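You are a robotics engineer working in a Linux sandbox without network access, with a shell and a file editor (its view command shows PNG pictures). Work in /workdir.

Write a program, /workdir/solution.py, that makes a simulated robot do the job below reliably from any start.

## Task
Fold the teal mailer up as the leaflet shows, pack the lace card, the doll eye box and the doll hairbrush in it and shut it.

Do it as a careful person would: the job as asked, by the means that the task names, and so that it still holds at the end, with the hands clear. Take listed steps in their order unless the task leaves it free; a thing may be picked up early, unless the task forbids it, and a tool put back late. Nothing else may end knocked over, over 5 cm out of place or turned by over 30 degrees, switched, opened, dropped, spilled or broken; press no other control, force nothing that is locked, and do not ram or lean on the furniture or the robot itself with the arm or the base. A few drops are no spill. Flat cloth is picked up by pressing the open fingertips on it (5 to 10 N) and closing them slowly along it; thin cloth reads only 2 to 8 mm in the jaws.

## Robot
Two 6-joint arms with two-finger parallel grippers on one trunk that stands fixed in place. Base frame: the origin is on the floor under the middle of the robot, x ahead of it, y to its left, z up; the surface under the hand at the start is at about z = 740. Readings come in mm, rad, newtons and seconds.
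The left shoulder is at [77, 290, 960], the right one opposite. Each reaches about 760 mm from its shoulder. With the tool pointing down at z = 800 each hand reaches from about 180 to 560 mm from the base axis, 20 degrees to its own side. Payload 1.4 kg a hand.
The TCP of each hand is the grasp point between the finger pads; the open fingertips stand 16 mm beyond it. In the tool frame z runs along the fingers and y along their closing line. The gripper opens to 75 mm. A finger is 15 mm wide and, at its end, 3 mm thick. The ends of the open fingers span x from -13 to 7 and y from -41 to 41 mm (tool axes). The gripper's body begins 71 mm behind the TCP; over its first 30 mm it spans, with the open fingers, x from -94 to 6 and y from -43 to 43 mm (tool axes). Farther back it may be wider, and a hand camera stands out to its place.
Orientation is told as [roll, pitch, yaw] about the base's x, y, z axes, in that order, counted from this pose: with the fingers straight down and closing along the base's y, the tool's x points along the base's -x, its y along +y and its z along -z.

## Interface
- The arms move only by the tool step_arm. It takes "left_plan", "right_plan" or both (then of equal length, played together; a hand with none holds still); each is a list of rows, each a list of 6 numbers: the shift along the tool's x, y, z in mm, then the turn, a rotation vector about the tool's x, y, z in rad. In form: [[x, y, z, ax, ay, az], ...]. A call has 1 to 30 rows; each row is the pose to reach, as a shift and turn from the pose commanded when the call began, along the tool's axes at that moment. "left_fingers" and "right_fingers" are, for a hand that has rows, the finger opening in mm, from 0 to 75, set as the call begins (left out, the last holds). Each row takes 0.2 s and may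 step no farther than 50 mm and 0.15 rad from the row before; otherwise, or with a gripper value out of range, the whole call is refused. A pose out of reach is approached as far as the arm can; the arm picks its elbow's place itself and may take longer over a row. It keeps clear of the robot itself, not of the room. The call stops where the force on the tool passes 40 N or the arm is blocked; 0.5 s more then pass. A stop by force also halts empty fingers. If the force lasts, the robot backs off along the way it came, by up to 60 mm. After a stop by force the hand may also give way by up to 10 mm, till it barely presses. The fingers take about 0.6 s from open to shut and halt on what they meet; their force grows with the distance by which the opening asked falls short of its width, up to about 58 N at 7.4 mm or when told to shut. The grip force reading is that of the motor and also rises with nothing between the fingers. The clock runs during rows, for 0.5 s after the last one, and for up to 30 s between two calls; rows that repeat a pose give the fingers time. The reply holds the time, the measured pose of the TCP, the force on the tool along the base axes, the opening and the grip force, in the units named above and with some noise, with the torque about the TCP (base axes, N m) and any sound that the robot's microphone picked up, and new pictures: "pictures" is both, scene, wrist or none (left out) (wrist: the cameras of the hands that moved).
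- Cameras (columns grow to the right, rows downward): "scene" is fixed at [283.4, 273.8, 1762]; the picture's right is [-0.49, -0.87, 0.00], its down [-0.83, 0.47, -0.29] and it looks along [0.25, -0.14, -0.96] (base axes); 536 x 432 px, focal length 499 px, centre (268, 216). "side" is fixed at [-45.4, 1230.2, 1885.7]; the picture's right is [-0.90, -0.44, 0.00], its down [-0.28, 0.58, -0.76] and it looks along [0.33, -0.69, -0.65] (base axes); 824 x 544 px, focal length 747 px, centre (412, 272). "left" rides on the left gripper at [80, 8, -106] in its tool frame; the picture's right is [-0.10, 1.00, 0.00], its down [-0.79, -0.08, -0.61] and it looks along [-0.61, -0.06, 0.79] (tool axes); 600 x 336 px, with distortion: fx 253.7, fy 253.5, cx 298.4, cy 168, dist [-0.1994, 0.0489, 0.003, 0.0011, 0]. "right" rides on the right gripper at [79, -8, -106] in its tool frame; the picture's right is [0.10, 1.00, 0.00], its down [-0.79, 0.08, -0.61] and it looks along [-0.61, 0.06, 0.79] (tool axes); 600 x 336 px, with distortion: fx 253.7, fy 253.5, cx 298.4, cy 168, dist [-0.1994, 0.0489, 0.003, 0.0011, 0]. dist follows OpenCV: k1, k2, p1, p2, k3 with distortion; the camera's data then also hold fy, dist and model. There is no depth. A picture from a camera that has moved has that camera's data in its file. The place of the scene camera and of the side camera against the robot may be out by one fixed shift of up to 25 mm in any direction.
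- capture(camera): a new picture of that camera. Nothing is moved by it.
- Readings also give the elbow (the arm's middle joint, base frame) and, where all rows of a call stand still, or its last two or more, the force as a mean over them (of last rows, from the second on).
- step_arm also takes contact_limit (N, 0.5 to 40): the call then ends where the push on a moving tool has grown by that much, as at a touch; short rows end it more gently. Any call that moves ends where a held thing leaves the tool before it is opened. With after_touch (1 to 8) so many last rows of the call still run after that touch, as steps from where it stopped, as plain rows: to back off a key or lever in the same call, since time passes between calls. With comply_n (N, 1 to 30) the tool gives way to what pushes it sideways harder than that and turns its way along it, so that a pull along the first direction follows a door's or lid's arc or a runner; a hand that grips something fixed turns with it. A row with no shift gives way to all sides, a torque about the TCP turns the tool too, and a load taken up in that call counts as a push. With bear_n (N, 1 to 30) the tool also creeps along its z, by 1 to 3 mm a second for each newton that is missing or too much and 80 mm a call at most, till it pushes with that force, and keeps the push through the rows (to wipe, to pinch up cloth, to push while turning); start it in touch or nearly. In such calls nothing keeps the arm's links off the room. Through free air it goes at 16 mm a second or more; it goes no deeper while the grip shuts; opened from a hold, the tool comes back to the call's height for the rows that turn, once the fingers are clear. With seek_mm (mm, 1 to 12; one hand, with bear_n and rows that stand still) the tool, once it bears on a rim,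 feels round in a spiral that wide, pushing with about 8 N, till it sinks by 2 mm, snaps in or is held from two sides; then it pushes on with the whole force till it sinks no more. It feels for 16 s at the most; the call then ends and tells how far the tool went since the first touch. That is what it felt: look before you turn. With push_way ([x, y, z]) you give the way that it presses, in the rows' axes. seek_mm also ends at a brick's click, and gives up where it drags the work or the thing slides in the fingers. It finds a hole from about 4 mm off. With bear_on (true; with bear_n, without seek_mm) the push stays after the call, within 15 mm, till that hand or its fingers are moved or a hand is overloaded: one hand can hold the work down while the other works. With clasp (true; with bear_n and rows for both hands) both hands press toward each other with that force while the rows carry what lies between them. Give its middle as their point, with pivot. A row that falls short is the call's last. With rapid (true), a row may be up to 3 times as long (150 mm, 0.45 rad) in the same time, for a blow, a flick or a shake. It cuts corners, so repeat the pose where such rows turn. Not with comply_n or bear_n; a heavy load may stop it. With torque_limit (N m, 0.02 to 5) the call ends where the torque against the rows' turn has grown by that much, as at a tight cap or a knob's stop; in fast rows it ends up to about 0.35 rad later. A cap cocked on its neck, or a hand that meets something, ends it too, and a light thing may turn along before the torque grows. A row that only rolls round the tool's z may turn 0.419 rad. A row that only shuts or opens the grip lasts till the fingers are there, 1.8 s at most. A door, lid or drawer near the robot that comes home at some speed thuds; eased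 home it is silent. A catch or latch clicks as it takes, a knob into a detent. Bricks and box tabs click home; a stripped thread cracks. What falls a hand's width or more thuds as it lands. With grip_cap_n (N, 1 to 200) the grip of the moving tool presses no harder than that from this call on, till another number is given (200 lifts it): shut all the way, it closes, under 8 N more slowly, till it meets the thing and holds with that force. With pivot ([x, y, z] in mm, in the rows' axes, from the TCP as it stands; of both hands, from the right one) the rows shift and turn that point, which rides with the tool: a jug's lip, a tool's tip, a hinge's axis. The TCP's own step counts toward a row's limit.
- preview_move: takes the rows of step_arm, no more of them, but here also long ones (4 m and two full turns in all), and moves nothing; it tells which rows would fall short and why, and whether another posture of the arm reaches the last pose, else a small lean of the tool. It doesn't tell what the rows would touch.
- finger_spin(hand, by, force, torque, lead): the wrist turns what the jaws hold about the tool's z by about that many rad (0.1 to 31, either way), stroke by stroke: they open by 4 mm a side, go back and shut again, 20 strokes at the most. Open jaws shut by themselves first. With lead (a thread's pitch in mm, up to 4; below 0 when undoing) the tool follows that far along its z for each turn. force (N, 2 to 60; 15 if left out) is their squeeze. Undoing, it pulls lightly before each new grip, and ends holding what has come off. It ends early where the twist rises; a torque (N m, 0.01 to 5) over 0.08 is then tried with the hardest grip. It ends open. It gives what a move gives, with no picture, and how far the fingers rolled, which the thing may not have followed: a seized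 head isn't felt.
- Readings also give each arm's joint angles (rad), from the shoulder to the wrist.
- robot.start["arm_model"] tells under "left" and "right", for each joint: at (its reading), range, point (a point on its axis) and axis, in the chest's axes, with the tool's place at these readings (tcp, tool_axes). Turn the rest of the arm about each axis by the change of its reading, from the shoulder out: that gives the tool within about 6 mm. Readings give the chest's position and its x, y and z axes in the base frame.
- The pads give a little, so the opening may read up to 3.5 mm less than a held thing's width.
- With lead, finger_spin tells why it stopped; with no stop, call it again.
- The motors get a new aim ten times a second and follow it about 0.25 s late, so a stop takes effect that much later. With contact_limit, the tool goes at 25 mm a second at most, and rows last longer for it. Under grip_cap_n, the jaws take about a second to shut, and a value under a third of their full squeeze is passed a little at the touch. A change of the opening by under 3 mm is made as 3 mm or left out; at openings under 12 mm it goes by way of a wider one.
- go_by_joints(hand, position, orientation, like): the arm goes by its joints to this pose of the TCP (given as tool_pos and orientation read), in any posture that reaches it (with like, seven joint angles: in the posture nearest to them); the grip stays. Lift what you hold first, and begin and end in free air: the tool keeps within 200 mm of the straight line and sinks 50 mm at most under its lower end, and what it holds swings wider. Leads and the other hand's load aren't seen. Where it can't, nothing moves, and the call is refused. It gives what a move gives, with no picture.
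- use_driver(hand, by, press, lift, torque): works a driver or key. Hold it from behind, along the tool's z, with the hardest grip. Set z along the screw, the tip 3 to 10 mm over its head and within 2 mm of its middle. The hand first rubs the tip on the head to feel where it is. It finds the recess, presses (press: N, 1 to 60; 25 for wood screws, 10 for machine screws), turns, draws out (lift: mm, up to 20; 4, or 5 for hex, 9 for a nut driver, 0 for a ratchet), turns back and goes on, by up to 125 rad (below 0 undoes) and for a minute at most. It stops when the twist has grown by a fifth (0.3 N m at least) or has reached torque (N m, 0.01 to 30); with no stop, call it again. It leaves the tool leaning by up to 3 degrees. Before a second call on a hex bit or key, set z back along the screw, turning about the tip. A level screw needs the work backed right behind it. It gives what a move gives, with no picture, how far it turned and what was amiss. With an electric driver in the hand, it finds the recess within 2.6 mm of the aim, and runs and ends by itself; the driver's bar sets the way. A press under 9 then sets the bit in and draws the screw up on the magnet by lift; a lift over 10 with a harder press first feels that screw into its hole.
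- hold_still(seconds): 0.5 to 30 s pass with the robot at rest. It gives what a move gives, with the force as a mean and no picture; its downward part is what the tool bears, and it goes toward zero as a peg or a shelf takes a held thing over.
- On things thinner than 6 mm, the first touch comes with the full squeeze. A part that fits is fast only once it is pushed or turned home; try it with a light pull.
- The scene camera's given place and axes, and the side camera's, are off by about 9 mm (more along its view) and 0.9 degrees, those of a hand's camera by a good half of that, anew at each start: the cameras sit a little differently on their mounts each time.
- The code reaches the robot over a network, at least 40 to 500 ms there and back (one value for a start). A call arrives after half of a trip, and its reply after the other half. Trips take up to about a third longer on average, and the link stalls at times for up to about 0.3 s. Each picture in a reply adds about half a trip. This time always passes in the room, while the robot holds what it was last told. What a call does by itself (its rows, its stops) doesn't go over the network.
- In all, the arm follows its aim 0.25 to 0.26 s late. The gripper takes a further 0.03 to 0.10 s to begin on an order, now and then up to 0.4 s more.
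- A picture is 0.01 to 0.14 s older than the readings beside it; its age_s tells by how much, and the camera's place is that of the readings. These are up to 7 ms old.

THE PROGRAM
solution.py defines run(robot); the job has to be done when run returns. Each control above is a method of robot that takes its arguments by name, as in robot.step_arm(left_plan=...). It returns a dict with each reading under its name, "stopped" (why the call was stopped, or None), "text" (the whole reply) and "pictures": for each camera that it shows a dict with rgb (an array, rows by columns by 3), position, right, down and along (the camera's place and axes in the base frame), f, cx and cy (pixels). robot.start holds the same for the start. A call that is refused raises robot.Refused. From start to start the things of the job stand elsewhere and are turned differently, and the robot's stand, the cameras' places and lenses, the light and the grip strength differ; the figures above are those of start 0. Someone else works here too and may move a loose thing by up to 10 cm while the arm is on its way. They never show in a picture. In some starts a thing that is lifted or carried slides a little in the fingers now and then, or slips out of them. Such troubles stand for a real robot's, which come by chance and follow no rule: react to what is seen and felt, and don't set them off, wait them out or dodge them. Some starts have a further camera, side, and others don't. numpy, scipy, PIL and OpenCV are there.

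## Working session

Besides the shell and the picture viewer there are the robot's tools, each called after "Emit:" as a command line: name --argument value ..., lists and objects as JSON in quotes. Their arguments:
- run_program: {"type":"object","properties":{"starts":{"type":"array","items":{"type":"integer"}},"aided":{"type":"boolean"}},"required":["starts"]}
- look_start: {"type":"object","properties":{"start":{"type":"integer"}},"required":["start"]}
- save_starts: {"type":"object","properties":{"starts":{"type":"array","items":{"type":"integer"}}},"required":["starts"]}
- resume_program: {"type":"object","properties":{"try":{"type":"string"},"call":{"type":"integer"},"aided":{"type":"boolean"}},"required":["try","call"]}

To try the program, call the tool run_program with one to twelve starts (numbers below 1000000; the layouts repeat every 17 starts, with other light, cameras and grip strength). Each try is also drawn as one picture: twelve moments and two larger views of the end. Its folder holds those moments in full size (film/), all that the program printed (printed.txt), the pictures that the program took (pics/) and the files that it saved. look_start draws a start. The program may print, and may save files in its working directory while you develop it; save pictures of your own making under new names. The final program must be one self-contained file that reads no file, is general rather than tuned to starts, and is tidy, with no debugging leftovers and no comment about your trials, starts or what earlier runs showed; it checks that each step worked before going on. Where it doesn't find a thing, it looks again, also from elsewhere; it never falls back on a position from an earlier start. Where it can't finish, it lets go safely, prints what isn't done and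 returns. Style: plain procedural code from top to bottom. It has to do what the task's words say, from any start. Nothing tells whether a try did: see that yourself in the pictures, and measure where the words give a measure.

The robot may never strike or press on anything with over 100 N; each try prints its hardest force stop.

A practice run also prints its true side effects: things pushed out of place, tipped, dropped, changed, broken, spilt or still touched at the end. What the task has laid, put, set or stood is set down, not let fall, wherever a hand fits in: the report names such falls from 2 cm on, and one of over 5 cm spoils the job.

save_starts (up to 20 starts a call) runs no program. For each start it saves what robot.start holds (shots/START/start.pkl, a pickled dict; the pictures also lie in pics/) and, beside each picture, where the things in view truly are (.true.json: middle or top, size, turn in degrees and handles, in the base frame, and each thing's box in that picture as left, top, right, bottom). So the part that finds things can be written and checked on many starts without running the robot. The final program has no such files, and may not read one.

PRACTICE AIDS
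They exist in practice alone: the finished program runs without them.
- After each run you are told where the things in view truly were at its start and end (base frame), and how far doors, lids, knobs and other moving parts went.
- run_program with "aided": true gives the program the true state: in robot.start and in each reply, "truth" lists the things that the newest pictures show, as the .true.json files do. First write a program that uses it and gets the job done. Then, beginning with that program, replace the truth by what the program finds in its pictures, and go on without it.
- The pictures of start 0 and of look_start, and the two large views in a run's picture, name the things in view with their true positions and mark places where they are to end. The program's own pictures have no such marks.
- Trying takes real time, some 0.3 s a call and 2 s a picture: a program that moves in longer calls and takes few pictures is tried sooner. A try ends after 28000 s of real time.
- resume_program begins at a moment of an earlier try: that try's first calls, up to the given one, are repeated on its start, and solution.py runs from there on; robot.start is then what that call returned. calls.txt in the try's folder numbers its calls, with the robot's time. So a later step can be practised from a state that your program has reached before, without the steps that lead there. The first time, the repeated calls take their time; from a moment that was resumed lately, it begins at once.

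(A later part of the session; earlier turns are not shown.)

View /workdir/tmp/a.png

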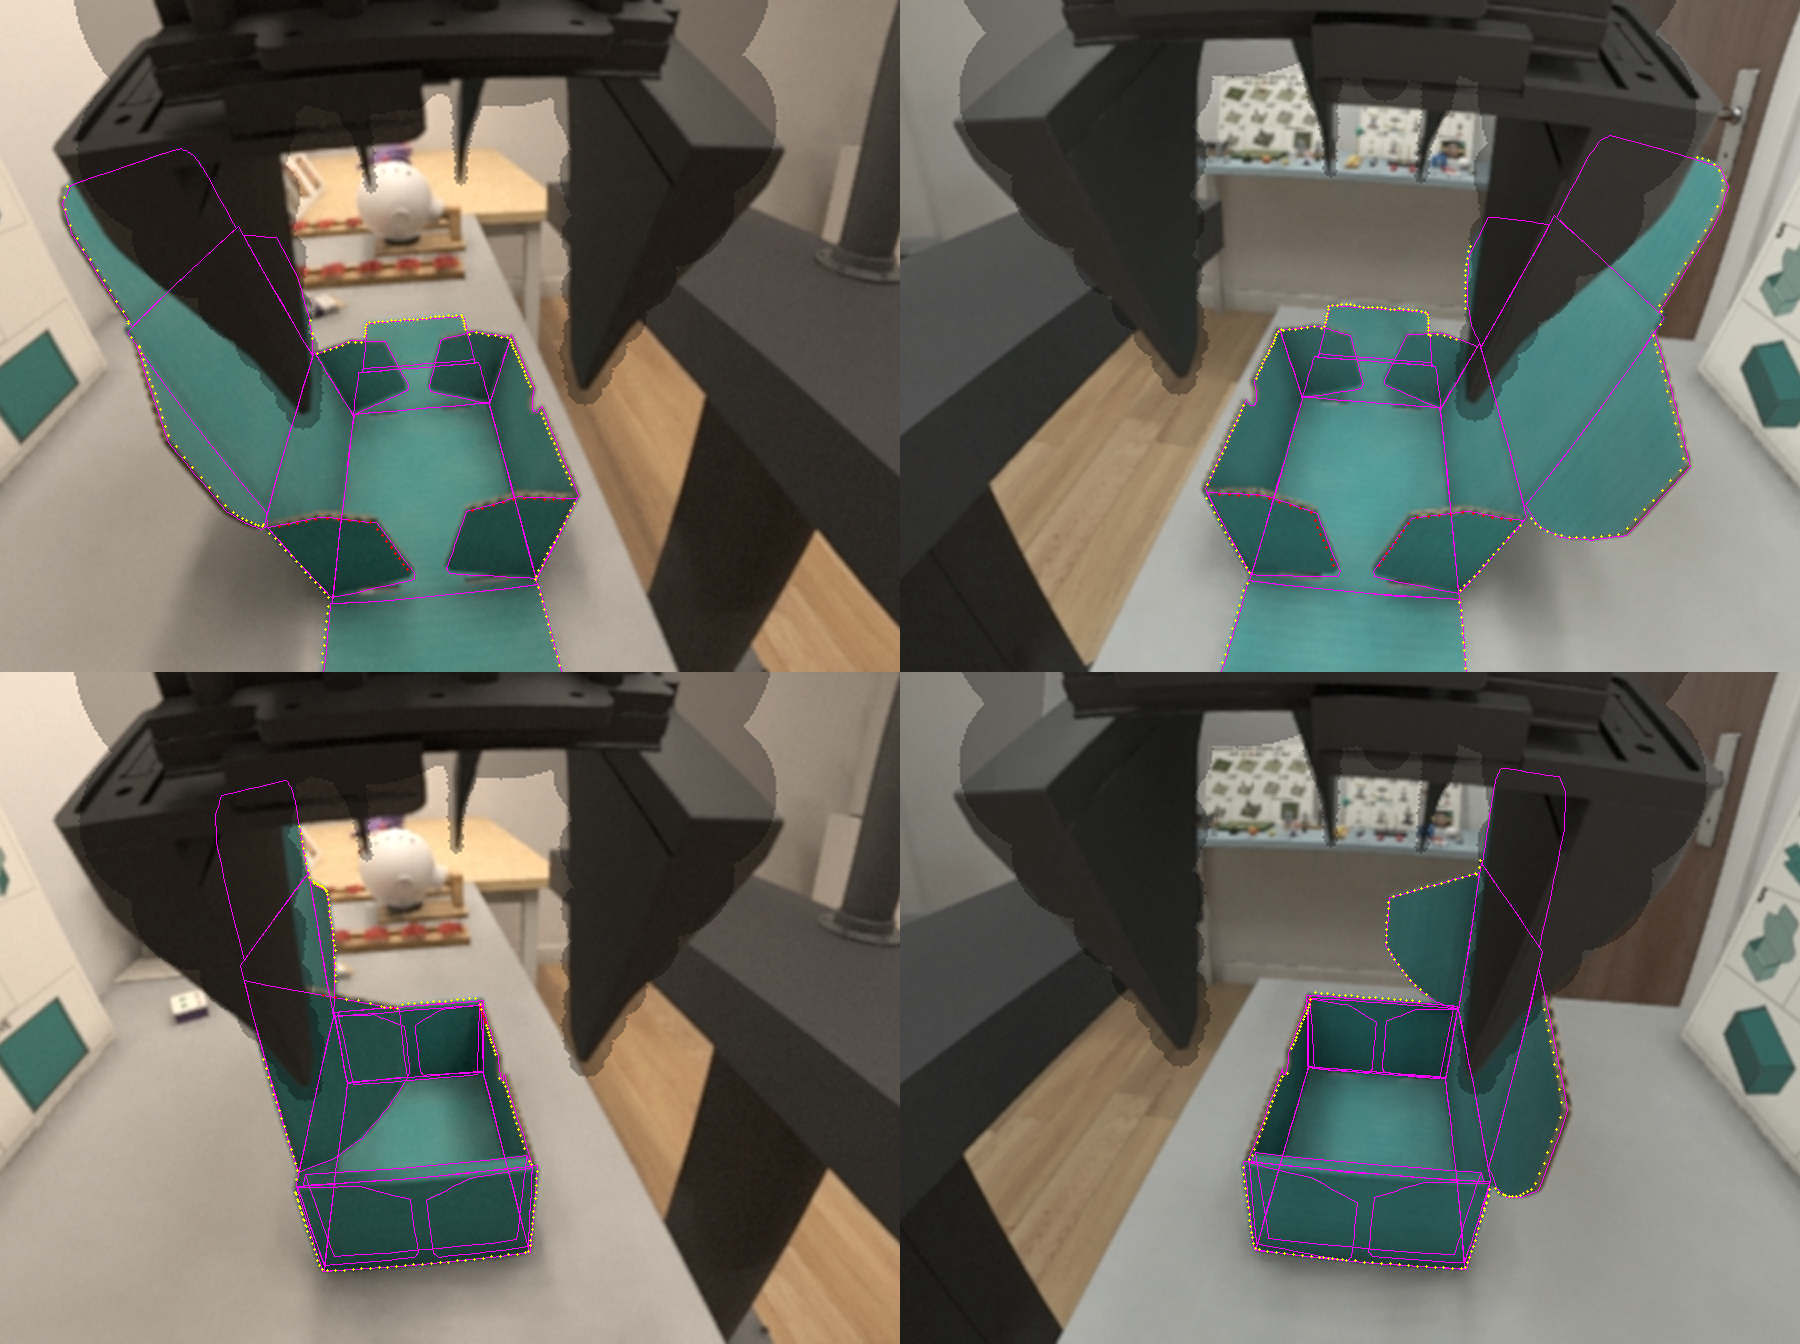

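```bash
cd /workdir; wc -l src/*.py dev/harness.py; cat mk.sh; cat src/a_math.py src/b_arm.py
```

```text
   87 src/a_math.py
  242 src/b_arm.py
  100 src/c_mailer.py
  237 src/d_vision.py
   64 src/d_vision2.py
   46 src/e_start.py
  161 src/f_hand.py
  148 src/g_fold.py
   66 src/h_walls.py
  133 src/i_sides.py
  136 src/k_lid.py
   55 dev/harness.py
 1475 total
#!/bin/bash
cd /workdir; cat src/*.py dev/harness.py "$@" > solution.py; python3 -m py_compile solution.py
"""Folds a roll-end mailer with two arms, packs three things in it and shuts it.

Lengths are in mm and poses are 4 x 4 matrices in the world frame, in which the table top is z = TABLE.
"""
import re
from types import SimpleNamespace

import cv2
import numpy as np
from scipy.ndimage import map_coordinates
from scipy.sparse.csgraph import dijkstra
from scipy.spatial.distance import cdist
from scipy.spatial.transform import Rotation

TABLE = 740.0
HANDS = ("left", "right")
S = SimpleNamespace(clicks=0, carrying=False)


class Trouble(Exception):
    """A step has failed for good."""


# ---------------------------------------------------------------- geometry

DOWN = np.diag([-1.0, 1.0, -1.0])
UP = np.array([0.0, 0.0, 1.0])


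def vec(*x):
    return np.array(x[0] if len(x) == 1 else x, float)


def unit(v):
    v = np.asarray(v, float)
    return v / (np.linalg.norm(v, axis=-1, keepdims=True) + 1e-12)


def turn(rotvec):
    return cv2.Rodrigues(np.asarray(rotvec, float))[0]


def rotvec_of(R):
    return Rotation.from_matrix(R).as_rotvec()


def frame(R, p):
    M = np.eye(4)
    M[:3, :3], M[:3, 3] = R, p
    return M


def inverse(M):
    return frame(M[:3, :3].T, -M[:3, :3].T @ M[:3, 3])


def apply(M, X):
    return np.asarray(X, float) @ M[:3, :3].T + M[:3, 3]


def nudge(x):
    """The pose of a shift x[:3] and a turn x[3:6]."""
    return frame(turn(x[3:6]), x[:3])


def twist_of(M):
    return np.r_[M[:3, 3], rotvec_of(M[:3, :3])]


def on_table(x, y, yaw, z=TABLE):
    return frame(turn([0, 0, yaw]), [x, y, z])


def squared_up(R):
    u, _, v = np.linalg.svd(R)
    return u @ v


def wrap(angle, period=2 * np.pi):
    return (angle + period / 2) % period - period / 2


def jacobian(f, x, steps):
    r = f(x)
    return r, np.stack([(f(x + np.eye(len(x))[i] * s) - r) / s for i, s in enumerate(steps)], 1)


# ---------------------------------------------------------------- the arms' model

JOINTS = [0, 1, 3, 4, 5, 6]
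CHEST = vec(0, 0, 960)
TIP = vec(-0.7, 0, 16)
STIFFNESS = vec(80, 80, 80, 10, 10, 10)
FRICTION = vec(4, 14.5, 11, 9, 7, 8) / 1000
# What is estimated for an arm, as (expected, spread): joint offsets, flex under weight (rad per N m),
# backlash, the place of its base and the place of its camera on the mount.
ARM_GUESS = np.r_[np.zeros(6), vec(0, 0.75, 2.5, 9, 9, 0) / 1000, vec(3, 1.2, 1, 0.8, 1.6, 0.7) / 1000, np.zeros(12)]
ARM_SPREAD = np.r_[vec(10, 15, 15, 20, 25, 45) / 1000, vec(0.01, 0.5, 1, 3, 5, 0.01) / 1000, np.full(6, 0.001),
                   [1, 1, 1, 0.002, 0.002, 0.002], [4, 4, 8, 0.007, 0.007, 0.007]]


def read_pose(reply, hand):
    return frame(Rotation.from_euler("xyz", reply[hand + "_orientation"]).as_matrix() @ DOWN, reply[hand + "_tool_pos"])


def camera_pose(picture):
    return frame(squared_up(vec([picture["right"], picture["down"], picture["along"]]).T), picture["position"])


def make_arm(start, hand):
    model = start["arm_model"][hand]
    arm = SimpleNamespace(
        at=vec(model["at"])[JOINTS], limits=vec(model["range"])[JOINTS], axes=unit(vec(model["axis"])[JOINTS]),
        points=vec(model["point"])[JOINTS] + CHEST, home=frame(squared_up(vec(model["tool_axes"]).T), model["tcp"] + CHEST),
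        mount=inverse(read_pose(start, hand)) @ camera_pose(start["pictures"][hand]),
        errors=ARM_GUESS.copy(), commanded=read_pose(start, hand), opening=start[hand + "_grip_width"])
    arm.q, arm.aim, arm.way, arm.push = arm.at.copy(), arm.at.copy(), np.zeros(6), np.zeros(3)
    arm.extra, arm.contact = np.zeros(3), TIP
    return arm


def forward(arm, q):
    """The TCP's pose as the motors read it, with each joint's axis and a point on it."""
    M, axes, points = np.eye(4), np.zeros((6, 3)), np.zeros((6, 3))
    for i in range(6):
        axes[i], points[i] = M[:3, :3] @ arm.axes[i], M[:3, :3] @ arm.points[i] + M[:3, 3]
        R = turn(arm.axes[i] * (q[i] - arm.at[i]))
        M = M @ frame(R, arm.points[i] - R @ arm.points[i])
    return M @ arm.home, axes, points


def solve_joints(arm, goal, q):
    """Joint angles near q for a pose as the motors read it, and how far they miss it."""
    weights, q = vec(1, 1, 1, 200, 200, 200), np.array(q)
    for _ in range(60):
        M, axes, points = forward(arm, q)
        miss = np.r_[goal[:3, 3] - M[:3, 3], rotvec_of(goal[:3, :3] @ M[:3, :3].T)] * weights
        if np.linalg.norm(miss) < 0.02:
            break
        Jm = np.vstack([np.cross(axes, M[:3, 3] - points).T, axes.T]) * weights[:, None]
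        step = np.linalg.solve(Jm.T @ Jm + 20 * np.eye(6), Jm.T @ miss)
        q = np.clip(q + step * min(1, 0.4 / (abs(step).max() + 1e-12)), *arm.limits.T)
    return q, np.linalg.norm(miss)


def weight_torques(arm, q):
    M, axes, points = forward(arm, q)
    links = [(1.47, 2, points[1:3].mean(0)), (0.98, 3, points[2:4].mean(0)), (0.47, 4, points[3:5].mean(0)),
             (0.4, 5, points[5]), (0.7, 6, apply(M, [-44, 0, -90]))]
    lever = np.stack([axes[:, 1], -axes[:, 0], np.zeros(6)], 1)
    torques = np.zeros(6)
    for mass, n, middle in links:
        torques[:n] += 9.81e-3 * mass * ((middle - points[:n]) * lever[:n]).sum(1)
    return torques


def base_pose(arm, errors, stand):
    foot = frame(np.eye(3), arm.points[0])
    chest = frame(np.eye(3), CHEST)
    return chest @ nudge(stand) @ inverse(chest) @ foot @ nudge(errors[18:24]) @ inverse(foot)


def link_angles(errors, q, way, torques):
    return q + errors[:6] + errors[6:12] * torques - errors[12:18] * way


def true_pose(hand):
    """Where the TCP really is, by the last readings."""
    arm = S.arms[hand]
    q = link_angles(arm.errors, arm.q, arm.way, weight_torques(arm, arm.q))
    return base_pose(arm, arm.errors, S.stand) @ forward(arm, q)[0]


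def true_mount(arm):
    return arm.mount @ nudge(arm.errors[24:30])


def motor_angles(hand, goal, near):
    """The motor angles, backlash aside, that bring the TCP to a true pose, and how far they miss it."""
    arm = S.arms[hand]
    q, miss = solve_joints(arm, inverse(base_pose(arm, arm.errors, S.stand)) @ goal, near + arm.errors[:6])
    q = q - arm.errors[:6] - arm.errors[6:12] * weight_torques(arm, q)
    return q, miss + 200 * np.abs(q - np.clip(q, *arm.limits.T)).sum()


# ---------------------------------------------------------------- moving

def call(name, **arguments):
    """Runs a control of the robot and keeps its readings."""
    reply = getattr(S.robot, name)(**arguments)
    if "left_tool_pos" in reply:
        S.reply = reply
        S.clicks += reply["text"].count("click")
        for hand, arm in S.arms.items():
            arm.q = solve_joints(arm, read_pose(reply, hand), vec(reply[hand + "_joint angles"])[JOINTS])[0]
            arm.way = np.clip((arm.aim - arm.q) / (0.5 * FRICTION), -1, 1)
    return reply


def between(A, B, step, angle=0.1):
    """Even poses from A (left out) to B."""
    w, d = rotvec_of(B[:3, :3] @ A[:3, :3].T), B[:3, 3] - A[:3, 3]
    n = int(max(1, np.ceil(np.linalg.norm(d) / step), np.ceil(np.linalg.norm(w) / angle)))
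    return [frame(turn(w * i / n) @ A[:3, :3], A[:3, 3] + d * i / n) for i in range(1, n + 1)]


def send(aims, fingers=None, **options):
    """Plays lists of motor aims, one list a hand, in as many calls as they need.

    Card that comes free between the fingers ends a call; unless a thing is being carried, the rest is then played on.
    """
    rows = {hand: [] for hand in aims}
    for i in range(max(len(a) for a in aims.values())):
        legs = {hand: (rows[hand][-1] if i else (S.arms[hand].commanded, None), a[min(i, len(a) - 1)]) for hand, a in aims.items()}
        legs = {hand: (last[0], forward(S.arms[hand], aim)[0], aim) for hand, (last, aim) in legs.items()}
        n = max(len(between(A, B, 48, 0.145)) for A, B, _ in legs.values())
        for hand, (A, B, aim) in legs.items():
            w, d = rotvec_of(B[:3, :3] @ A[:3, :3].T), B[:3, 3] - A[:3, 3]
            rows[hand] += [(frame(turn(w * k / n) @ A[:3, :3], A[:3, 3] + d * k / n), aim) for k in range(1, n + 1)]
    for first in range(0, len(next(iter(rows.values()))), 30):
        arguments = dict(options)
        for hand in aims:
            arm, part = S.arms[hand], rows[hand][first:first + 30]
            arguments[hand + "_plan"] = [twist_of(inverse(arm.commanded) @ pose).tolist() for pose, _ in part]
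            arm.commanded, arm.aim = part[-1][0], solve_joints(arm, *part[-1])[0]
            if fingers and fingers.get(hand) is not None:
                arguments[hand + "_fingers"] = arm.opening = float(fingers[hand])
        reply = call("step_arm", **arguments)
        if reply["stopped"]:
            done = first + int((re.findall(r"row (\d+)", reply["stopped"]) or [1])[0]) - 1
            rest = {hand: [aim for _, aim in rows[hand][done:]] if hand in aims else [arm.aim] for hand, arm in S.arms.items()}
            for hand, arm in S.arms.items():
                arm.commanded, arm.aim = read_pose(reply, hand), arm.q.copy()
            if "left the tool" in reply["stopped"] and not S.carrying:
                return send(rest, fingers, **options)
            break
        for hand in aims:
            if f"{hand} hand out of reach" in reply["text"]:
                jump(hand, true_pose(hand))
                raise Trouble(f"the {hand} arm was held back")
    return reply


def aims_along(hand, path, pushes):
    """Motor aims that lead the TCP through true poses in spite of friction and backlash, exerting these forces."""
    arm = S.arms[hand]
    lash = arm.errors[12:18]
    before, way, aims = arm.q - lash * arm.way, arm.way.copy(), []
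    for pose, force in zip(path, pushes):
        q, miss = motor_angles(hand, pose, before)
        if miss > 3:
            raise Trouble(f"the {hand} hand cannot reach {pose[:3, 3].round()}")
        way = np.clip(way + (q - before) / 0.0012, -1, 1)
        M, axes, points = forward(arm, q)
        torques = np.cross(axes, apply(M, arm.contact) - points) @ force / 1000
        aims.append(np.clip(q + way * (FRICTION + lash) + torques / STIFFNESS, *arm.limits.T))
        before = q
    arm.goal, arm.push = path[-1], pushes[-1]
    return aims


def rows_to(hand, poses, step, push):
    """Poses and forces, row by row, of straight lines through poses; push (N) is one force for all or one for each."""
    arm, path, pushes = S.arms[hand], [], []
    last, last_force = arm.goal, arm.push
    for pose, force in zip(poses, np.broadcast_to(np.zeros(3) if push is None else push, (len(poses), 3))):
        leg = between(last, pose, step, min(0.13, 0.03 + step / 200))
        leg += [pose] * (int(np.linalg.norm(force - last_force) / 2) - len(leg))
        path += leg
        pushes += list(np.linspace(last_force, force, len(leg) + 1)[1:])
        last, last_force = pose, force
    return path, pushes


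def follow(hand, poses, step=20, fingers=None, push=None, rest=1, **options):
    """Moves in straight lines through true poses, step mm to a row."""
    path, pushes = rows_to(hand, poses, step, push)
    return send({hand: aims_along(hand, path + path[-1:] * rest, pushes + pushes[-1:] * rest)}, {hand: fingers}, **options)


def settle(hand, within=0.8):
    """Works off what is left between the hand and its goal in free air."""
    arm = S.arms[hand]
    for _ in range(4):
        if np.linalg.norm(true_pose(hand)[:3, 3] - arm.goal[:3, 3]) < within:
            break
        short = motor_angles(hand, arm.goal, arm.q)[0] - (arm.q - arm.errors[12:18] * arm.way)
        pushing = np.sign(short) * (arm.aim - arm.q) > 0.5 * FRICTION
        aim = np.where(pushing, arm.aim + short, arm.q + short + 0.85 * np.sign(short) * FRICTION)
        send({hand: [np.where(abs(short) > 0.001, aim, arm.aim)] * 2})


def jump(hand, pose):
    """Goes to a true pose by the joints, which also makes the commanded pose known."""
    arm = S.arms[hand]
    q = motor_angles(hand, pose, arm.q)[0]
    arm.commanded, arm.aim, arm.goal = forward(arm, q)[0], q, pose
    angles = Rotation.from_matrix(arm.commanded[:3, :3] @ DOWN).as_euler("xyz")
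    return call("go_by_joints", hand=hand, position=arm.commanded[:3, 3].tolist(), orientation=angles.tolist(),
                like=np.insert(q, 2, 0).tolist())




def felt(hand):
    """The force (N) that the fingertips exert, from how far the joints trail their aims."""
    arm = S.arms[hand]
    M, axes, points = forward(arm, arm.q)
    levers = np.cross(axes, apply(M, TIP) - points) / 1000 / (STIFFNESS * FRICTION)[:, None]
    return np.linalg.lstsq(levers, (arm.aim - arm.q) / FRICTION, rcond=None)[0]


def fingertip(hand):
    return apply(true_pose(hand), TIP)


def guide(hand, poses, axes, pushes, most, step=8, fingers=None):
    """Leads the fingertips through poses against a load, pushing harder where they trail.

    The pushes expected and the most that is added to them (N) are given along each pose's own axes.
    """
    arm, count = S.arms[hand], len(poses)
    for pose, R, push in zip(poses, np.broadcast_to(axes, (count, 3, 3)), np.broadcast_to(pushes, (count, 3))):
        follow(hand, [pose], step=step, fingers=fingers, push=R @ (push + arm.extra), rest=0)
        M, joints, points = forward(arm, arm.q)
        levers = np.cross(joints, apply(M, TIP) - points)
        give = levers.T @ (levers / STIFFNESS[:, None]) / 1000
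        more = 0.7 * np.linalg.solve(give + 1.5 * np.eye(3), apply(pose, TIP) - fingertip(hand))
        arm.extra = np.clip(arm.extra + R.T @ more, -vec(most), most)
```

```bash
cd /workdir; cat src/c_mailer.py src/d_vision.py src/d_vision2.py
```

```text
# ---------------------------------------------------------------- the mailer's model
# The mailer's frame lies on the table under the middle of its floor: u runs to the lid, v to the left.

CARD = 2.8
HALF_DEPTH, HALF_WIDTH, WALL = 61.5, 98.0, 73.0
SIDES = {"left": 1, "right": -1}


def make_panels():
    """Each panel as it lies in the flat blank: its parent, a point on its crease, its way from there, its outline."""
    def both(half):
        return half + [(u, -v) for u, v in half[::-1]]

    ear = [(62.8, 94.5), (131.7, 94.5), (129.5, 127), (115.8, 151.5), (68, 151.5), (63.5, 149)]
    rows = [("floor", None, (0, 0), (1, 0), both([(-61.5, 98), (61.5, 98)])),
            ("front", "floor", (-61.5, 0), (-1, 0), both([(-61.5, 94.5), (-133.8, 94.5), (-133.8, 11), (-127, 8), (-123, 2)])),
            ("back", "floor", (61.5, 0), (1, 0), both([(61.5, 94.5), (134.5, 94.5)])),
            ("lid", "back", (134.5, 0), (1, 0), both([(134.5, 87), (253, 87)])),
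            ("tuck", "lid", (253, 0), (1, 0), both([(253, 81.8), (300.4, 81.6), (312.5, 76.1), (318.8, 64.2)]))]
    sided = [("front ear", "front", 94.5, [(-u, v) for u, v in ear]), ("back ear", "back", 94.5, ear),
             ("wing", "lid", 87, [(135.5, 87), (246, 87), (223.7, 149.9), (186.8, 149.9), (169.8, 138.1), (153.1, 123.1), (142, 107.4)]),
             ("outer", "floor", 98, [(-62.3, 98), (62.3, 98), (62.3, 171), (-62.3, 171)]),
             ("top", "{} outer", 171, [(-58.5, 171), (58.5, 171), (58.2, 178), (-58.2, 178)]),
             ("inner", "{} top", 178, [(-58.2, 178), (58.2, 178), (55.2, 248.2), (-55.2, 248.2)])]
    for side, s in SIDES.items():
        rows += [(f"{side} {name}", parent.format(side), (0, s * crease), (0, s), [(u, s * v) for u, v in outline])
                 for name, parent, crease, outline in sided]
    panels = {}
    for name, parent, crease, way, outline in rows:
        outline = vec(outline)
        if cv2.contourArea(outline.astype(np.float32), True) < 0:
            outline = outline[::-1]
        panels[name] = SimpleNamespace(parent=parent, crease=vec(*crease, CARD / 2), axis=np.cross([*way, 0], UP), outline=outline)
    return panels


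PANELS = make_panels()
FOLDS = list(PANELS)[1:]


def make_mailer(x, y, yaw):
    return SimpleNamespace(place=vec(x, y, yaw), angles=dict.fromkeys(FOLDS, 0.0))


def panel_poses(mailer):
    """For each panel, the pose that takes its points in the flat blank to the world. Angles are in degrees."""
    poses = {"floor": on_table(*mailer.place)}
    for name in FOLDS:
        panel = PANELS[name]
        R = turn(panel.axis * np.radians(mailer.angles[name]))
        poses[name] = poses[panel.parent] @ frame(R, panel.crease - R @ panel.crease)
    return poses


def inside(outline, points):
    a, b = outline, np.roll(outline, -1, 0)
    x, y = points[:, :1], points[:, 1:2]
    crossing = (a[:, 1] > y) != (b[:, 1] > y)
    return (crossing & (x < a[:, 0] + (y - a[:, 1]) * (b[:, 0] - a[:, 0]) / (b[:, 1] - a[:, 1] + 1e-12))).sum(1) % 2 == 1


def make_rims():
    """Points along the panels' outlines: (panel's number, place, outward normal, whether the card is cut there)."""
    rows = []
    for number, panel in enumerate(PANELS.values()):
        for a, b in zip(panel.outline, np.roll(panel.outline, -1, 0)):
            length, (du, dv) = np.linalg.norm(b - a), unit(b - a)
            if length > 10:
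                rows += [(number, *(a + (b - a) * t / length), 0, dv, -du, 0) for t in np.linspace(3, length - 3, int(length / 5))]
    rows = vec(rows)
    joined = sum(inside(panel.outline, rows[:, 1:3] + 0.3 * rows[:, 4:6]) for panel in PANELS.values())
    return rows[:, 0].astype(int), rows[:, 1:4], rows[:, 4:7], joined == 0


RIM_PANEL, RIM_POINT, RIM_NORMAL, RIM_CUT = make_rims()


def carried_by(name):
    """A panel and all that hang on it."""
    return [name] + [n for child in FOLDS if PANELS[child].parent == name for n in carried_by(child)]


def refolded(angles, mailer=None):
    mailer = mailer or S.mailer
    return SimpleNamespace(place=mailer.place, angles={**mailer.angles, **angles})


def ray_hits(poses, eye, points):
    """For rays from the eye through the points: the share of the way at which each meets each panel (else inf)."""
    shares = np.full((len(points), len(PANELS)), np.inf)
    for number, (name, panel) in enumerate(PANELS.items()):
        back = inverse(poses[name])
        e, p = apply(back, eye), apply(back, points)
        face = CARD if e[2] > CARD / 2 else 0.0
        share = (e[2] - face) / (e[2] - p[:, 2] + 1e-12)
        hit = (share > 0) & inside(panel.outline, e + share[:, None] * (p - e))
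        shares[hit, number] = share[hit]
    return shares


# ---------------------------------------------------------------- seeing

# A finger's edges as its camera sees them (tool frame, y from the finger's inner face).
FINGER_CORNERS = vec([[9.32, 2.24, 8.31], [9.34, 7.37, -20.41], [9.78, 21.58, -48.43],
                      [10.83, -0.86, 12.37], [-2.44, -1.52, 10.53], [-43.19, 0.97, -34.16]])


def project(picture, camera, points):
    local = (np.asarray(points, float) - camera[:3, 3]) @ camera[:3, :3]
    depth = np.maximum(local[..., 2], 1e-3)
    x, y = np.clip(local[..., 0] / depth, -9, 9), np.clip(local[..., 1] / depth, -9, 9)
    if "dist" in picture:
        k1, k2, p1, p2, k3 = picture["dist"]
        r = x * x + y * y
        grow = 1 + r * (k1 + r * (k2 + r * k3))
        x, y = x * grow + 2 * p1 * x * y + p2 * (r + 2 * x * x), y * grow + p1 * (r + 2 * y * y) + 2 * p2 * x * y
    return np.stack([picture["f"] * x + picture["cx"], picture.get("fy", picture["f"]) * y + picture["cy"]], -1)


def take_view(name):
    """A new picture, with what is known of its camera's place and of where the arms hide things."""
    view = SimpleNamespace(name=name, picture=call("capture", camera=name)["pictures"][name])
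    if name in HANDS:
        arm = S.arms[name]
        view.q, view.way, view.opening = arm.q.copy(), arm.way.copy(), S.reply[name + "_grip_width"]
        view.torques = weight_torques(arm, arm.q)
        view.camera = true_pose(name) @ true_mount(arm)
    else:
        view.camera = S.fixed_cameras.setdefault(name, camera_pose(view.picture))
    return develop(view, [arm_balls(hand, arm.q, S.reply[hand + "_grip_width"]) for hand, arm in S.arms.items()])


def develop(view, arms):
    rgb = view.picture["rgb"].astype(np.float32)
    view.teal, view.bright = (rgb[..., 1] + rgb[..., 2]) / 2 - rgb[..., 0], rgb[..., 1]
    view.tint, view.free = view.teal / (view.bright + 12), np.ones(rgb.shape[:2], np.float32)
    for middles, radii in arms:
        local = apply(inverse(view.camera), middles)
        seen = (unit(local)[:, 2] > 0.47) & (local[:, 2] > radii + 20)
        sizes = view.picture["f"] * (radii[seen] + (3.5 if view.name in HANDS else 12)) / local[seen, 2]
        for pixel, size in zip(project(view.picture, view.camera, middles[seen]), sizes):
            cv2.circle(view.free, pixel.round().astype(int).tolist(), int(size), 0, -1)
    return view


def sample(image, pixels, outside=0.0):
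    return map_coordinates(image, [pixels[..., 1], pixels[..., 0]], order=1, cval=outside)


def from_above(view, image, corner, size, z=TABLE, pitch=2.0):
    """An image of the view laid on a level plane; its rows run along x and its columns along y from the corner."""
    x, y = np.meshgrid(*[corner[i] + np.arange(0, size[i], pitch) for i in (0, 1)], indexing="ij")
    pixels = project(view.picture, view.camera, np.stack([x, y, np.full_like(x, z)], -1)).astype(np.float32)
    return cv2.remap(image, pixels[..., 0], pixels[..., 1], cv2.INTER_LINEAR)


def profiles(image, pixels, normals, reach):
    offsets = np.arange(-reach - 5, reach + 5.01, 0.5)
    return offsets, sample(image, pixels[:, None] + offsets[None, :, None] * normals[:, None], np.nan)


def step_place(offsets, values, best):
    """The middle of the fall in each profile around its sample number best + 10."""
    falls, rows, near = np.nan_to_num(values[:, :-2] - values[:, 2:]), np.arange(len(best)), np.arange(-4, 5)
    weights = np.clip(falls[rows[:, None], best[:, None] + 9 + near], 0, None)
    weights = np.clip(weights - 0.3 * weights.max(1, keepdims=True), 0, None)
    return offsets[best + 10] + 0.5 * (weights @ near) / (weights.sum(1) + 1e-9)


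def picture_normals(view, camera, points, tangents, outward):
    pixels = project(view.picture, camera, points)
    along = unit(project(view.picture, camera, points + 0.3 * tangents) - pixels)
    normals = np.c_[along[:, 1], -along[:, 0]]
    return pixels, normals * np.sign(((project(view.picture, camera, points + 0.3 * outward) - pixels) * normals).sum(1))[:, None]


def find_rims(view, camera, mailer, reach, among=True):
    """Where the mailer's silhouette and cut edges lie in a picture, within reach pixels of where the model has them."""
    poses, eye, chosen = panel_poses(mailer), camera[:3, 3], np.flatnonzero(np.ones(len(RIM_PANEL), bool) & among)
    stack = vec(list(poses.values()))[RIM_PANEL[chosen]]
    R, origin = stack[:, :3, :3], stack[:, :3, 3]
    flat = RIM_POINT[chosen] + UP * CARD * (((eye - origin) * R[:, :, 2]).sum(1) > CARD / 2)[:, None]
    points, outward = np.einsum("nij,nj->ni", R, flat) + origin, np.einsum("nij,nj->ni", R, RIM_NORMAL[chosen])
    tangents, sight = np.cross(outward, R[:, :, 2]), points - eye
    across = unit(np.cross(tangents, sight))
    across *= np.sign((across * outward).sum(1))[:, None]
    pixel = np.linalg.norm(sight, axis=1, keepdims=True) / view.picture["f"]
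    pixels, normals = picture_normals(view, camera, points, tangents, outward)
    shares = ray_hits(poses, eye, np.vstack([points - 0.3 * outward, points + across * pixel, points + 3.5 * across * pixel]))
    nearest = shares.min(1).reshape(3, -1)
    keep = (nearest[0] > 0.985) & (unit(sight) @ camera[:3, 2] > 0.47) & (sample(view.free, pixels + 2 * normals) > 0.9)
    outline = np.isinf(nearest[1:]).all(0) & (abs((unit(sight) * R[:, :, 2]).sum(1)) > 0.12)
    cut = RIM_CUT[chosen] & (CARD * abs((across * R[:, :, 2]).sum(1)) > 1.1 * pixel[:, 0]) & ((sight * outward).sum(1) < 0)
    keep &= outline | (cut & (nearest[2] > 1.03))
    pixels, normals, outline = pixels[keep], normals[keep], outline[keep, None]
    offsets, teal = profiles(view.teal, pixels, normals, reach)
    tint, bright = [np.nan_to_num(profiles(image, pixels, normals, reach)[1]) for image in (view.tint, view.bright)]
    fall = np.nan_to_num(teal[:, :-4] - teal[:, 4:], nan=-1)[:, 8:-8]
    inner, near, far = tint[:, 5:-15], tint[:, 12:-8], tint[:, 20:]
    fall[~np.where(outline, (bright[:, 20:] > 45) & (far < 0.45 * inner), near < 0.72 * inner) | (inner < 0.19)] = -1
    best = (fall / (1 + (offsets[10:-10] / (2 * reach)) ** 2)).argmax(1)
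    found = fall[np.arange(len(best)), best] > np.where(outline[:, 0], 8, 6)
    seen, panels = pixels + step_place(offsets, teal, best)[:, None] * normals, RIM_PANEL[chosen][keep]
    return SimpleNamespace(panel=panels[found], flat=flat[keep][found], seen=seen[found], normals=normals[found], expected=panels,
                           trust=np.where(outline[found, 0], 1, 0.4))


def rim_misses(view, camera, poses, rims):
    stack = poses[rims.panel]
    points = np.einsum("nij,nj->ni", stack[:, :3, :3], rims.flat) + stack[:, :3, 3]
    return ((project(view.picture, camera, points) - rims.seen) * rims.normals).sum(1)


def fit_pose(pose, find, misses, spread, reaches):
    """Refines a camera's pose by edges; gives it with the information (inverse covariance) that the edges hold."""
    x, information, good = np.zeros(6), np.zeros((6, 6)), 0
    for reach in reaches:
        edges = find(pose @ nudge(x), reach)
        if len(edges.seen) < 12:
            return pose, np.zeros((6, 6)), 0
        for _ in range(4):
            r, Jm = jacobian(lambda y: misses(pose @ nudge(y), edges), x, spread * 1e-3)
            weights = 1 / (1 + (r / (reach / 7)) ** 2) / (reach / 4) ** 2
            information = Jm.T @ (Jm * weights[:, None])
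            x = x - np.linalg.solve(information + np.diag(spread ** -2.0), Jm.T @ (weights * r) + x / spread ** 2)
        good = int((abs(r) < 0.6).sum())
    return pose @ nudge(x), information, good


def locate_camera(view, mailer, spread, reaches):
    poses = vec(list(panel_poses(mailer).values()))
    return fit_pose(view.camera, lambda camera, reach: find_rims(view, camera, mailer, reach),
                    lambda camera, rims: rim_misses(view, camera, poses, rims), spread, reaches)


def find_fingers(view, mount, reach):
    """Where the fingers' edges lie in a hand's picture, within reach pixels of where this mount has them."""
    lines = [(0, 1, 8, (0, 1, 0)), (1, 2, 8, (0, 1, 0)), (0, 3, 1, (0, 0, 1))]
    if view.opening > 20:
        lines += [(3, 4, 3, (0, -1, 0)), (4, 5, 8, (0, -1, 0))]
    rows = []
    for a, b, count, outward in lines:
        along = FINGER_CORNERS[b] - FINGER_CORNERS[a]
        for t in np.linspace(0, 1, count + 2)[1:-1]:
            rows += [vec([FINGER_CORNERS[a] + t * along + (0, view.opening / 2, 0), unit(along), outward]) * (1, s, 1) for s in (-1, 1)]
    points, tangents, outward = vec(rows).transpose(1, 0, 2)
    pixels, normals = picture_normals(view, mount, points, tangents, outward)
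    offsets, bright = profiles(view.bright, pixels, normals, reach)
    level = np.log(np.nan_to_num(bright) + 25)
    rise = np.where(bright[:, 6:-14] < 75, (level[:, 4:] - level[:, :-4])[:, 8:-8], 0)
    best = rise.argmax(1)
    found = rise[np.arange(len(best)), best] > 0.3
    seen = pixels + step_place(offsets, -bright, best)[:, None] * normals
    return SimpleNamespace(points=points[found], seen=seen[found], normals=normals[found])


def locate_mount(view):
    arm = S.arms[view.name]
    return fit_pose(true_mount(arm), lambda mount, reach: find_fingers(view, mount, reach),
                    lambda mount, e: ((project(view.picture, mount, e.points) - e.seen) * e.normals).sum(1),
                    ARM_SPREAD[24:], (20, 12, 6, 3, 3))


def search_mailer(view, yaws):
    """The place (x, y, yaw) at which the mailer, folded as it is, best covers the teal in a view, and the share covered."""
    corner, size, pitch, eye = vec(-250, -900), (1500, 1800), 5.0, view.camera[:3, 3]
    score = from_above(view, np.where(view.tint > 0.25, 1, -0.15).astype(np.float32) * view.free, corner, size, pitch=pitch)
    best = -np.inf, None
    for yaw in yaws:
        shape, place = np.zeros((161, 161), np.float32), S.mailer.place[:2]
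        for name, pose in panel_poses(SimpleNamespace(place=(*place, yaw), angles=S.mailer.angles)).items():
            rays = apply(pose, np.pad(PANELS[name].outline, ((0, 0), (0, 1)))) - eye
            cells = ((eye + rays * (TABLE - eye[2]) / rays[:, 2:])[:, :2] - place) / pitch + 80
            cv2.fillPoly(shape, [np.round(cells[:, ::-1]).astype(np.int32)], 1.0)
        rim = cv2.dilate(shape, np.ones((9, 9))) - shape
        _, value, _, (column, row) = cv2.minMaxLoc(cv2.matchTemplate(score, shape - rim, cv2.TM_CCORR) / shape.sum())
        if value > best[0]:
            best = value, vec(*(corner + pitch * (vec(row, column) + 80)), yaw)
    return best[1], best[0]


# ---------------------------------------------------------------- calibrating

STAND_SPREAD = vec(6, 6, 15, 0.02, 0.02, 0.01)
FIXED_SPREAD = vec(18, 18, 25, 0.016, 0.016, 0.016)
POSE_NOISE = vec(0.3, 0.3, 0.3, 0.0012, 0.0012, 0.0012)


def whitener(information, noise):
    """A matrix that scales a pose's miss to unit spread, given the edges' information and the model's own noise."""
    covariance = np.linalg.inv(information + np.diag((300 * noise) ** -2.0)) + np.diag(noise ** 2)
    return np.linalg.cholesky(np.linalg.inv(covariance)).T


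def add_sighting(view, wide):
    """Keeps where a hand's camera stood against the flat blank and against its own fingers."""
    spread = vec(12, 12, 12, 0.04, 0.04, 0.04) if wide else vec(5, 5, 5, 0.015, 0.015, 0.015)
    camera, information, good = locate_camera(view, S.mailer, spread, (36, 24, 14, 8, 4, 3, 3) if wide else (16, 8, 4, 3, 3))
    mount, mount_information, mount_good = locate_mount(view)
    if good < 60:
        return False
    S.sightings.append(SimpleNamespace(
        hand=view.name, q=view.q, way=view.way, torques=view.torques, stay=len(S.stays) - 1,
        camera=inverse(on_table(*S.mailer.place)) @ camera, white=whitener(information, POSE_NOISE),
        mount=mount, mount_white=whitener(mount_information * (mount_good > 20), 5 * POSE_NOISE)))
    return True


def calibrate():
    """Fits both arms' errors, the stand's and the blank's places to all sightings so far."""
    def misses(x, sighting):
        arm = S.arms[sighting.hand]
        errors, stand, place = x[:30], x[30:36], x[36:]
        mount = arm.mount @ nudge(errors[24:])
        tool = base_pose(arm, errors, stand) @ forward(arm, link_angles(errors, sighting.q, sighting.way, sighting.torques))[0]
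        return np.r_[sighting.white @ twist_of(inverse(on_table(*place) @ sighting.camera) @ tool @ mount),
                     sighting.mount_white @ twist_of(inverse(sighting.mount) @ mount)]

    x = np.r_[S.arms["left"].errors, S.arms["right"].errors, S.stand, np.ravel(S.stays)]
    guess = np.r_[ARM_GUESS, ARM_GUESS, np.zeros(6), np.ravel(S.stays)]
    spread = np.r_[ARM_SPREAD, ARM_SPREAD, STAND_SPREAD, [40, 40, 0.2] * len(S.stays)]
    for _ in range(3):
        normal, slope, sizes = np.diag(spread ** -2.0), (x - guess) / spread ** 2, []
        for sighting in S.sightings:
            used = np.r_[30 * HANDS.index(sighting.hand) + np.arange(30), 60:66, 66 + 3 * sighting.stay + np.arange(3)]
            r, Jm = jacobian(lambda y: misses(y, sighting), x[used], spread[used] * 1e-3)
            weights = np.repeat([1 / (1 + (part ** 2).sum() / 40) for part in (r[:6], r[6:])], 6)
            normal[np.ix_(used, used)] += Jm.T @ (Jm * weights[:, None])
            slope[used] += Jm.T @ (weights * r)
            sizes.append((np.linalg.norm(r[:6]), np.linalg.norm(r[6:])))
        x = x - np.linalg.solve(normal, slope)
    S.arms["left"].errors, S.arms["right"].errors, S.stand = x[:30], x[30:60], x[60:66]
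    S.stays = list(x[66:].reshape(-1, 3))
    S.mailer.place = S.stays[-1].copy()
    return vec(sizes)


# ---------------------------------------------------------------- following the mailer

VIEW_SPREAD = {True: vec(0.6, 0.6, 0.6, 0.002, 0.002, 0.002), False: vec(1.5, 1.5, 1.5, 0.0015, 0.0015, 0.0015)}


def fit_mailer(views, shift, folds, reaches):
    """Fits the mailer's place (off by about shift mm) and these folds (name: degrees of doubt) to its silhouette."""
    names, count = list(folds), 3 + len(folds)
    guess = np.r_[S.mailer.place, [S.mailer.angles[n] for n in names], np.zeros(6 * len(views))]
    spread = np.r_[shift, shift, shift / 150, list(folds.values()), np.ravel([VIEW_SPREAD[v.name in HANDS] for v in views])]

    def shaped(x):
        return SimpleNamespace(place=x[:3], angles={**S.mailer.angles, **dict(zip(names, x[3:count]))})

    x = guess.copy()
    for reach in reaches:
        rims = [find_rims(v, v.camera @ nudge(x[count + 6 * i:][:6]), shaped(x), reach) for i, v in enumerate(views)]
        for _ in range(3):
            steps = spread * 1e-3
            poses = [vec(list(panel_poses(shaped(x + np.eye(len(x))[k] * steps[k] * (k < count))).values())) for k in range(count + 1)]
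            normal, slope = np.diag(spread ** -2.0), (x - guess) / spread ** 2
            for i, (view, edges) in enumerate(zip(views, rims)):
                own = np.arange(6) + count + 6 * i
                r, camera_part = jacobian(lambda y: rim_misses(view, view.camera @ nudge(y), poses[-1], edges), x[own], steps[own])
                camera = view.camera @ nudge(x[own])
                Jm = np.column_stack([(rim_misses(view, camera, poses[k], edges) - r) / steps[k] for k in range(count)] + [camera_part])
                weights, used = edges.trust / (1 + (r / (reach / 7)) ** 2) / (reach / 3) ** 2, np.r_[:count, own]
                normal[np.ix_(used, used)] += Jm.T @ (Jm * weights[:, None])
                slope[used] += Jm.T @ (weights * r)
            x = x - np.linalg.solve(normal, slope)
    S.mailer = shaped(x)
    return [view.camera @ nudge(x[count + 6 * i:][:6]) for i, view in enumerate(views)]


def rim_counts(views, cameras, mailer, names, reach=1.5):
    """For each panel, how many of its rim points are seen where the model has them, and how many should be."""
    among = np.isin(RIM_PANEL, [list(PANELS).index(name) for name in names])
    rims = [find_rims(view, camera, mailer, reach, among) for view, camera in zip(views, cameras)]
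    return [sum(np.bincount(getattr(r, part), minlength=len(PANELS)) for r in rims) for part in ("panel", "expected")]


def scan_fold(views, cameras, name):
    """Sets a fold to the angle, of all that it may have, that the pictures bear out best."""
    now, own = S.mailer.angles[name], np.arange(len(PANELS)) == list(PANELS).index(name)

    def support(angle):
        found, expected = rim_counts(views, cameras, refolded({name: angle}), carried_by(name), 2.5)
        return np.where(own, 1, 0.5) @ (found - 0.4 * expected) - 0.03 * abs(angle - now)

    S.mailer.angles[name] = max(np.r_[now, np.arange(0, 126, 3 if name in ("back", "lid") else 5)], key=support)


def read_mailer(views, changed, shift=10):
    """Finds the mailer's place and folds in pictures, where some may have changed by much. Tells the share that fits."""
    folds = {name: 10 if name in changed else 2.5 if angle > 3 else 0.4 for name, angle in S.mailer.angles.items()}
    cameras = fit_mailer(views, shift, folds, (22, 14, 8, 4))
    for name in FOLDS:
        if name in changed:
            scan_fold(views, cameras, name)
    cameras = fit_mailer(views, 3, {name: min(doubt, 4) for name, doubt in folds.items()}, (5, 3, 3))
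    found, expected = rim_counts(views, cameras, S.mailer, PANELS)
    return found.sum() / max(expected.sum(), 80)
```

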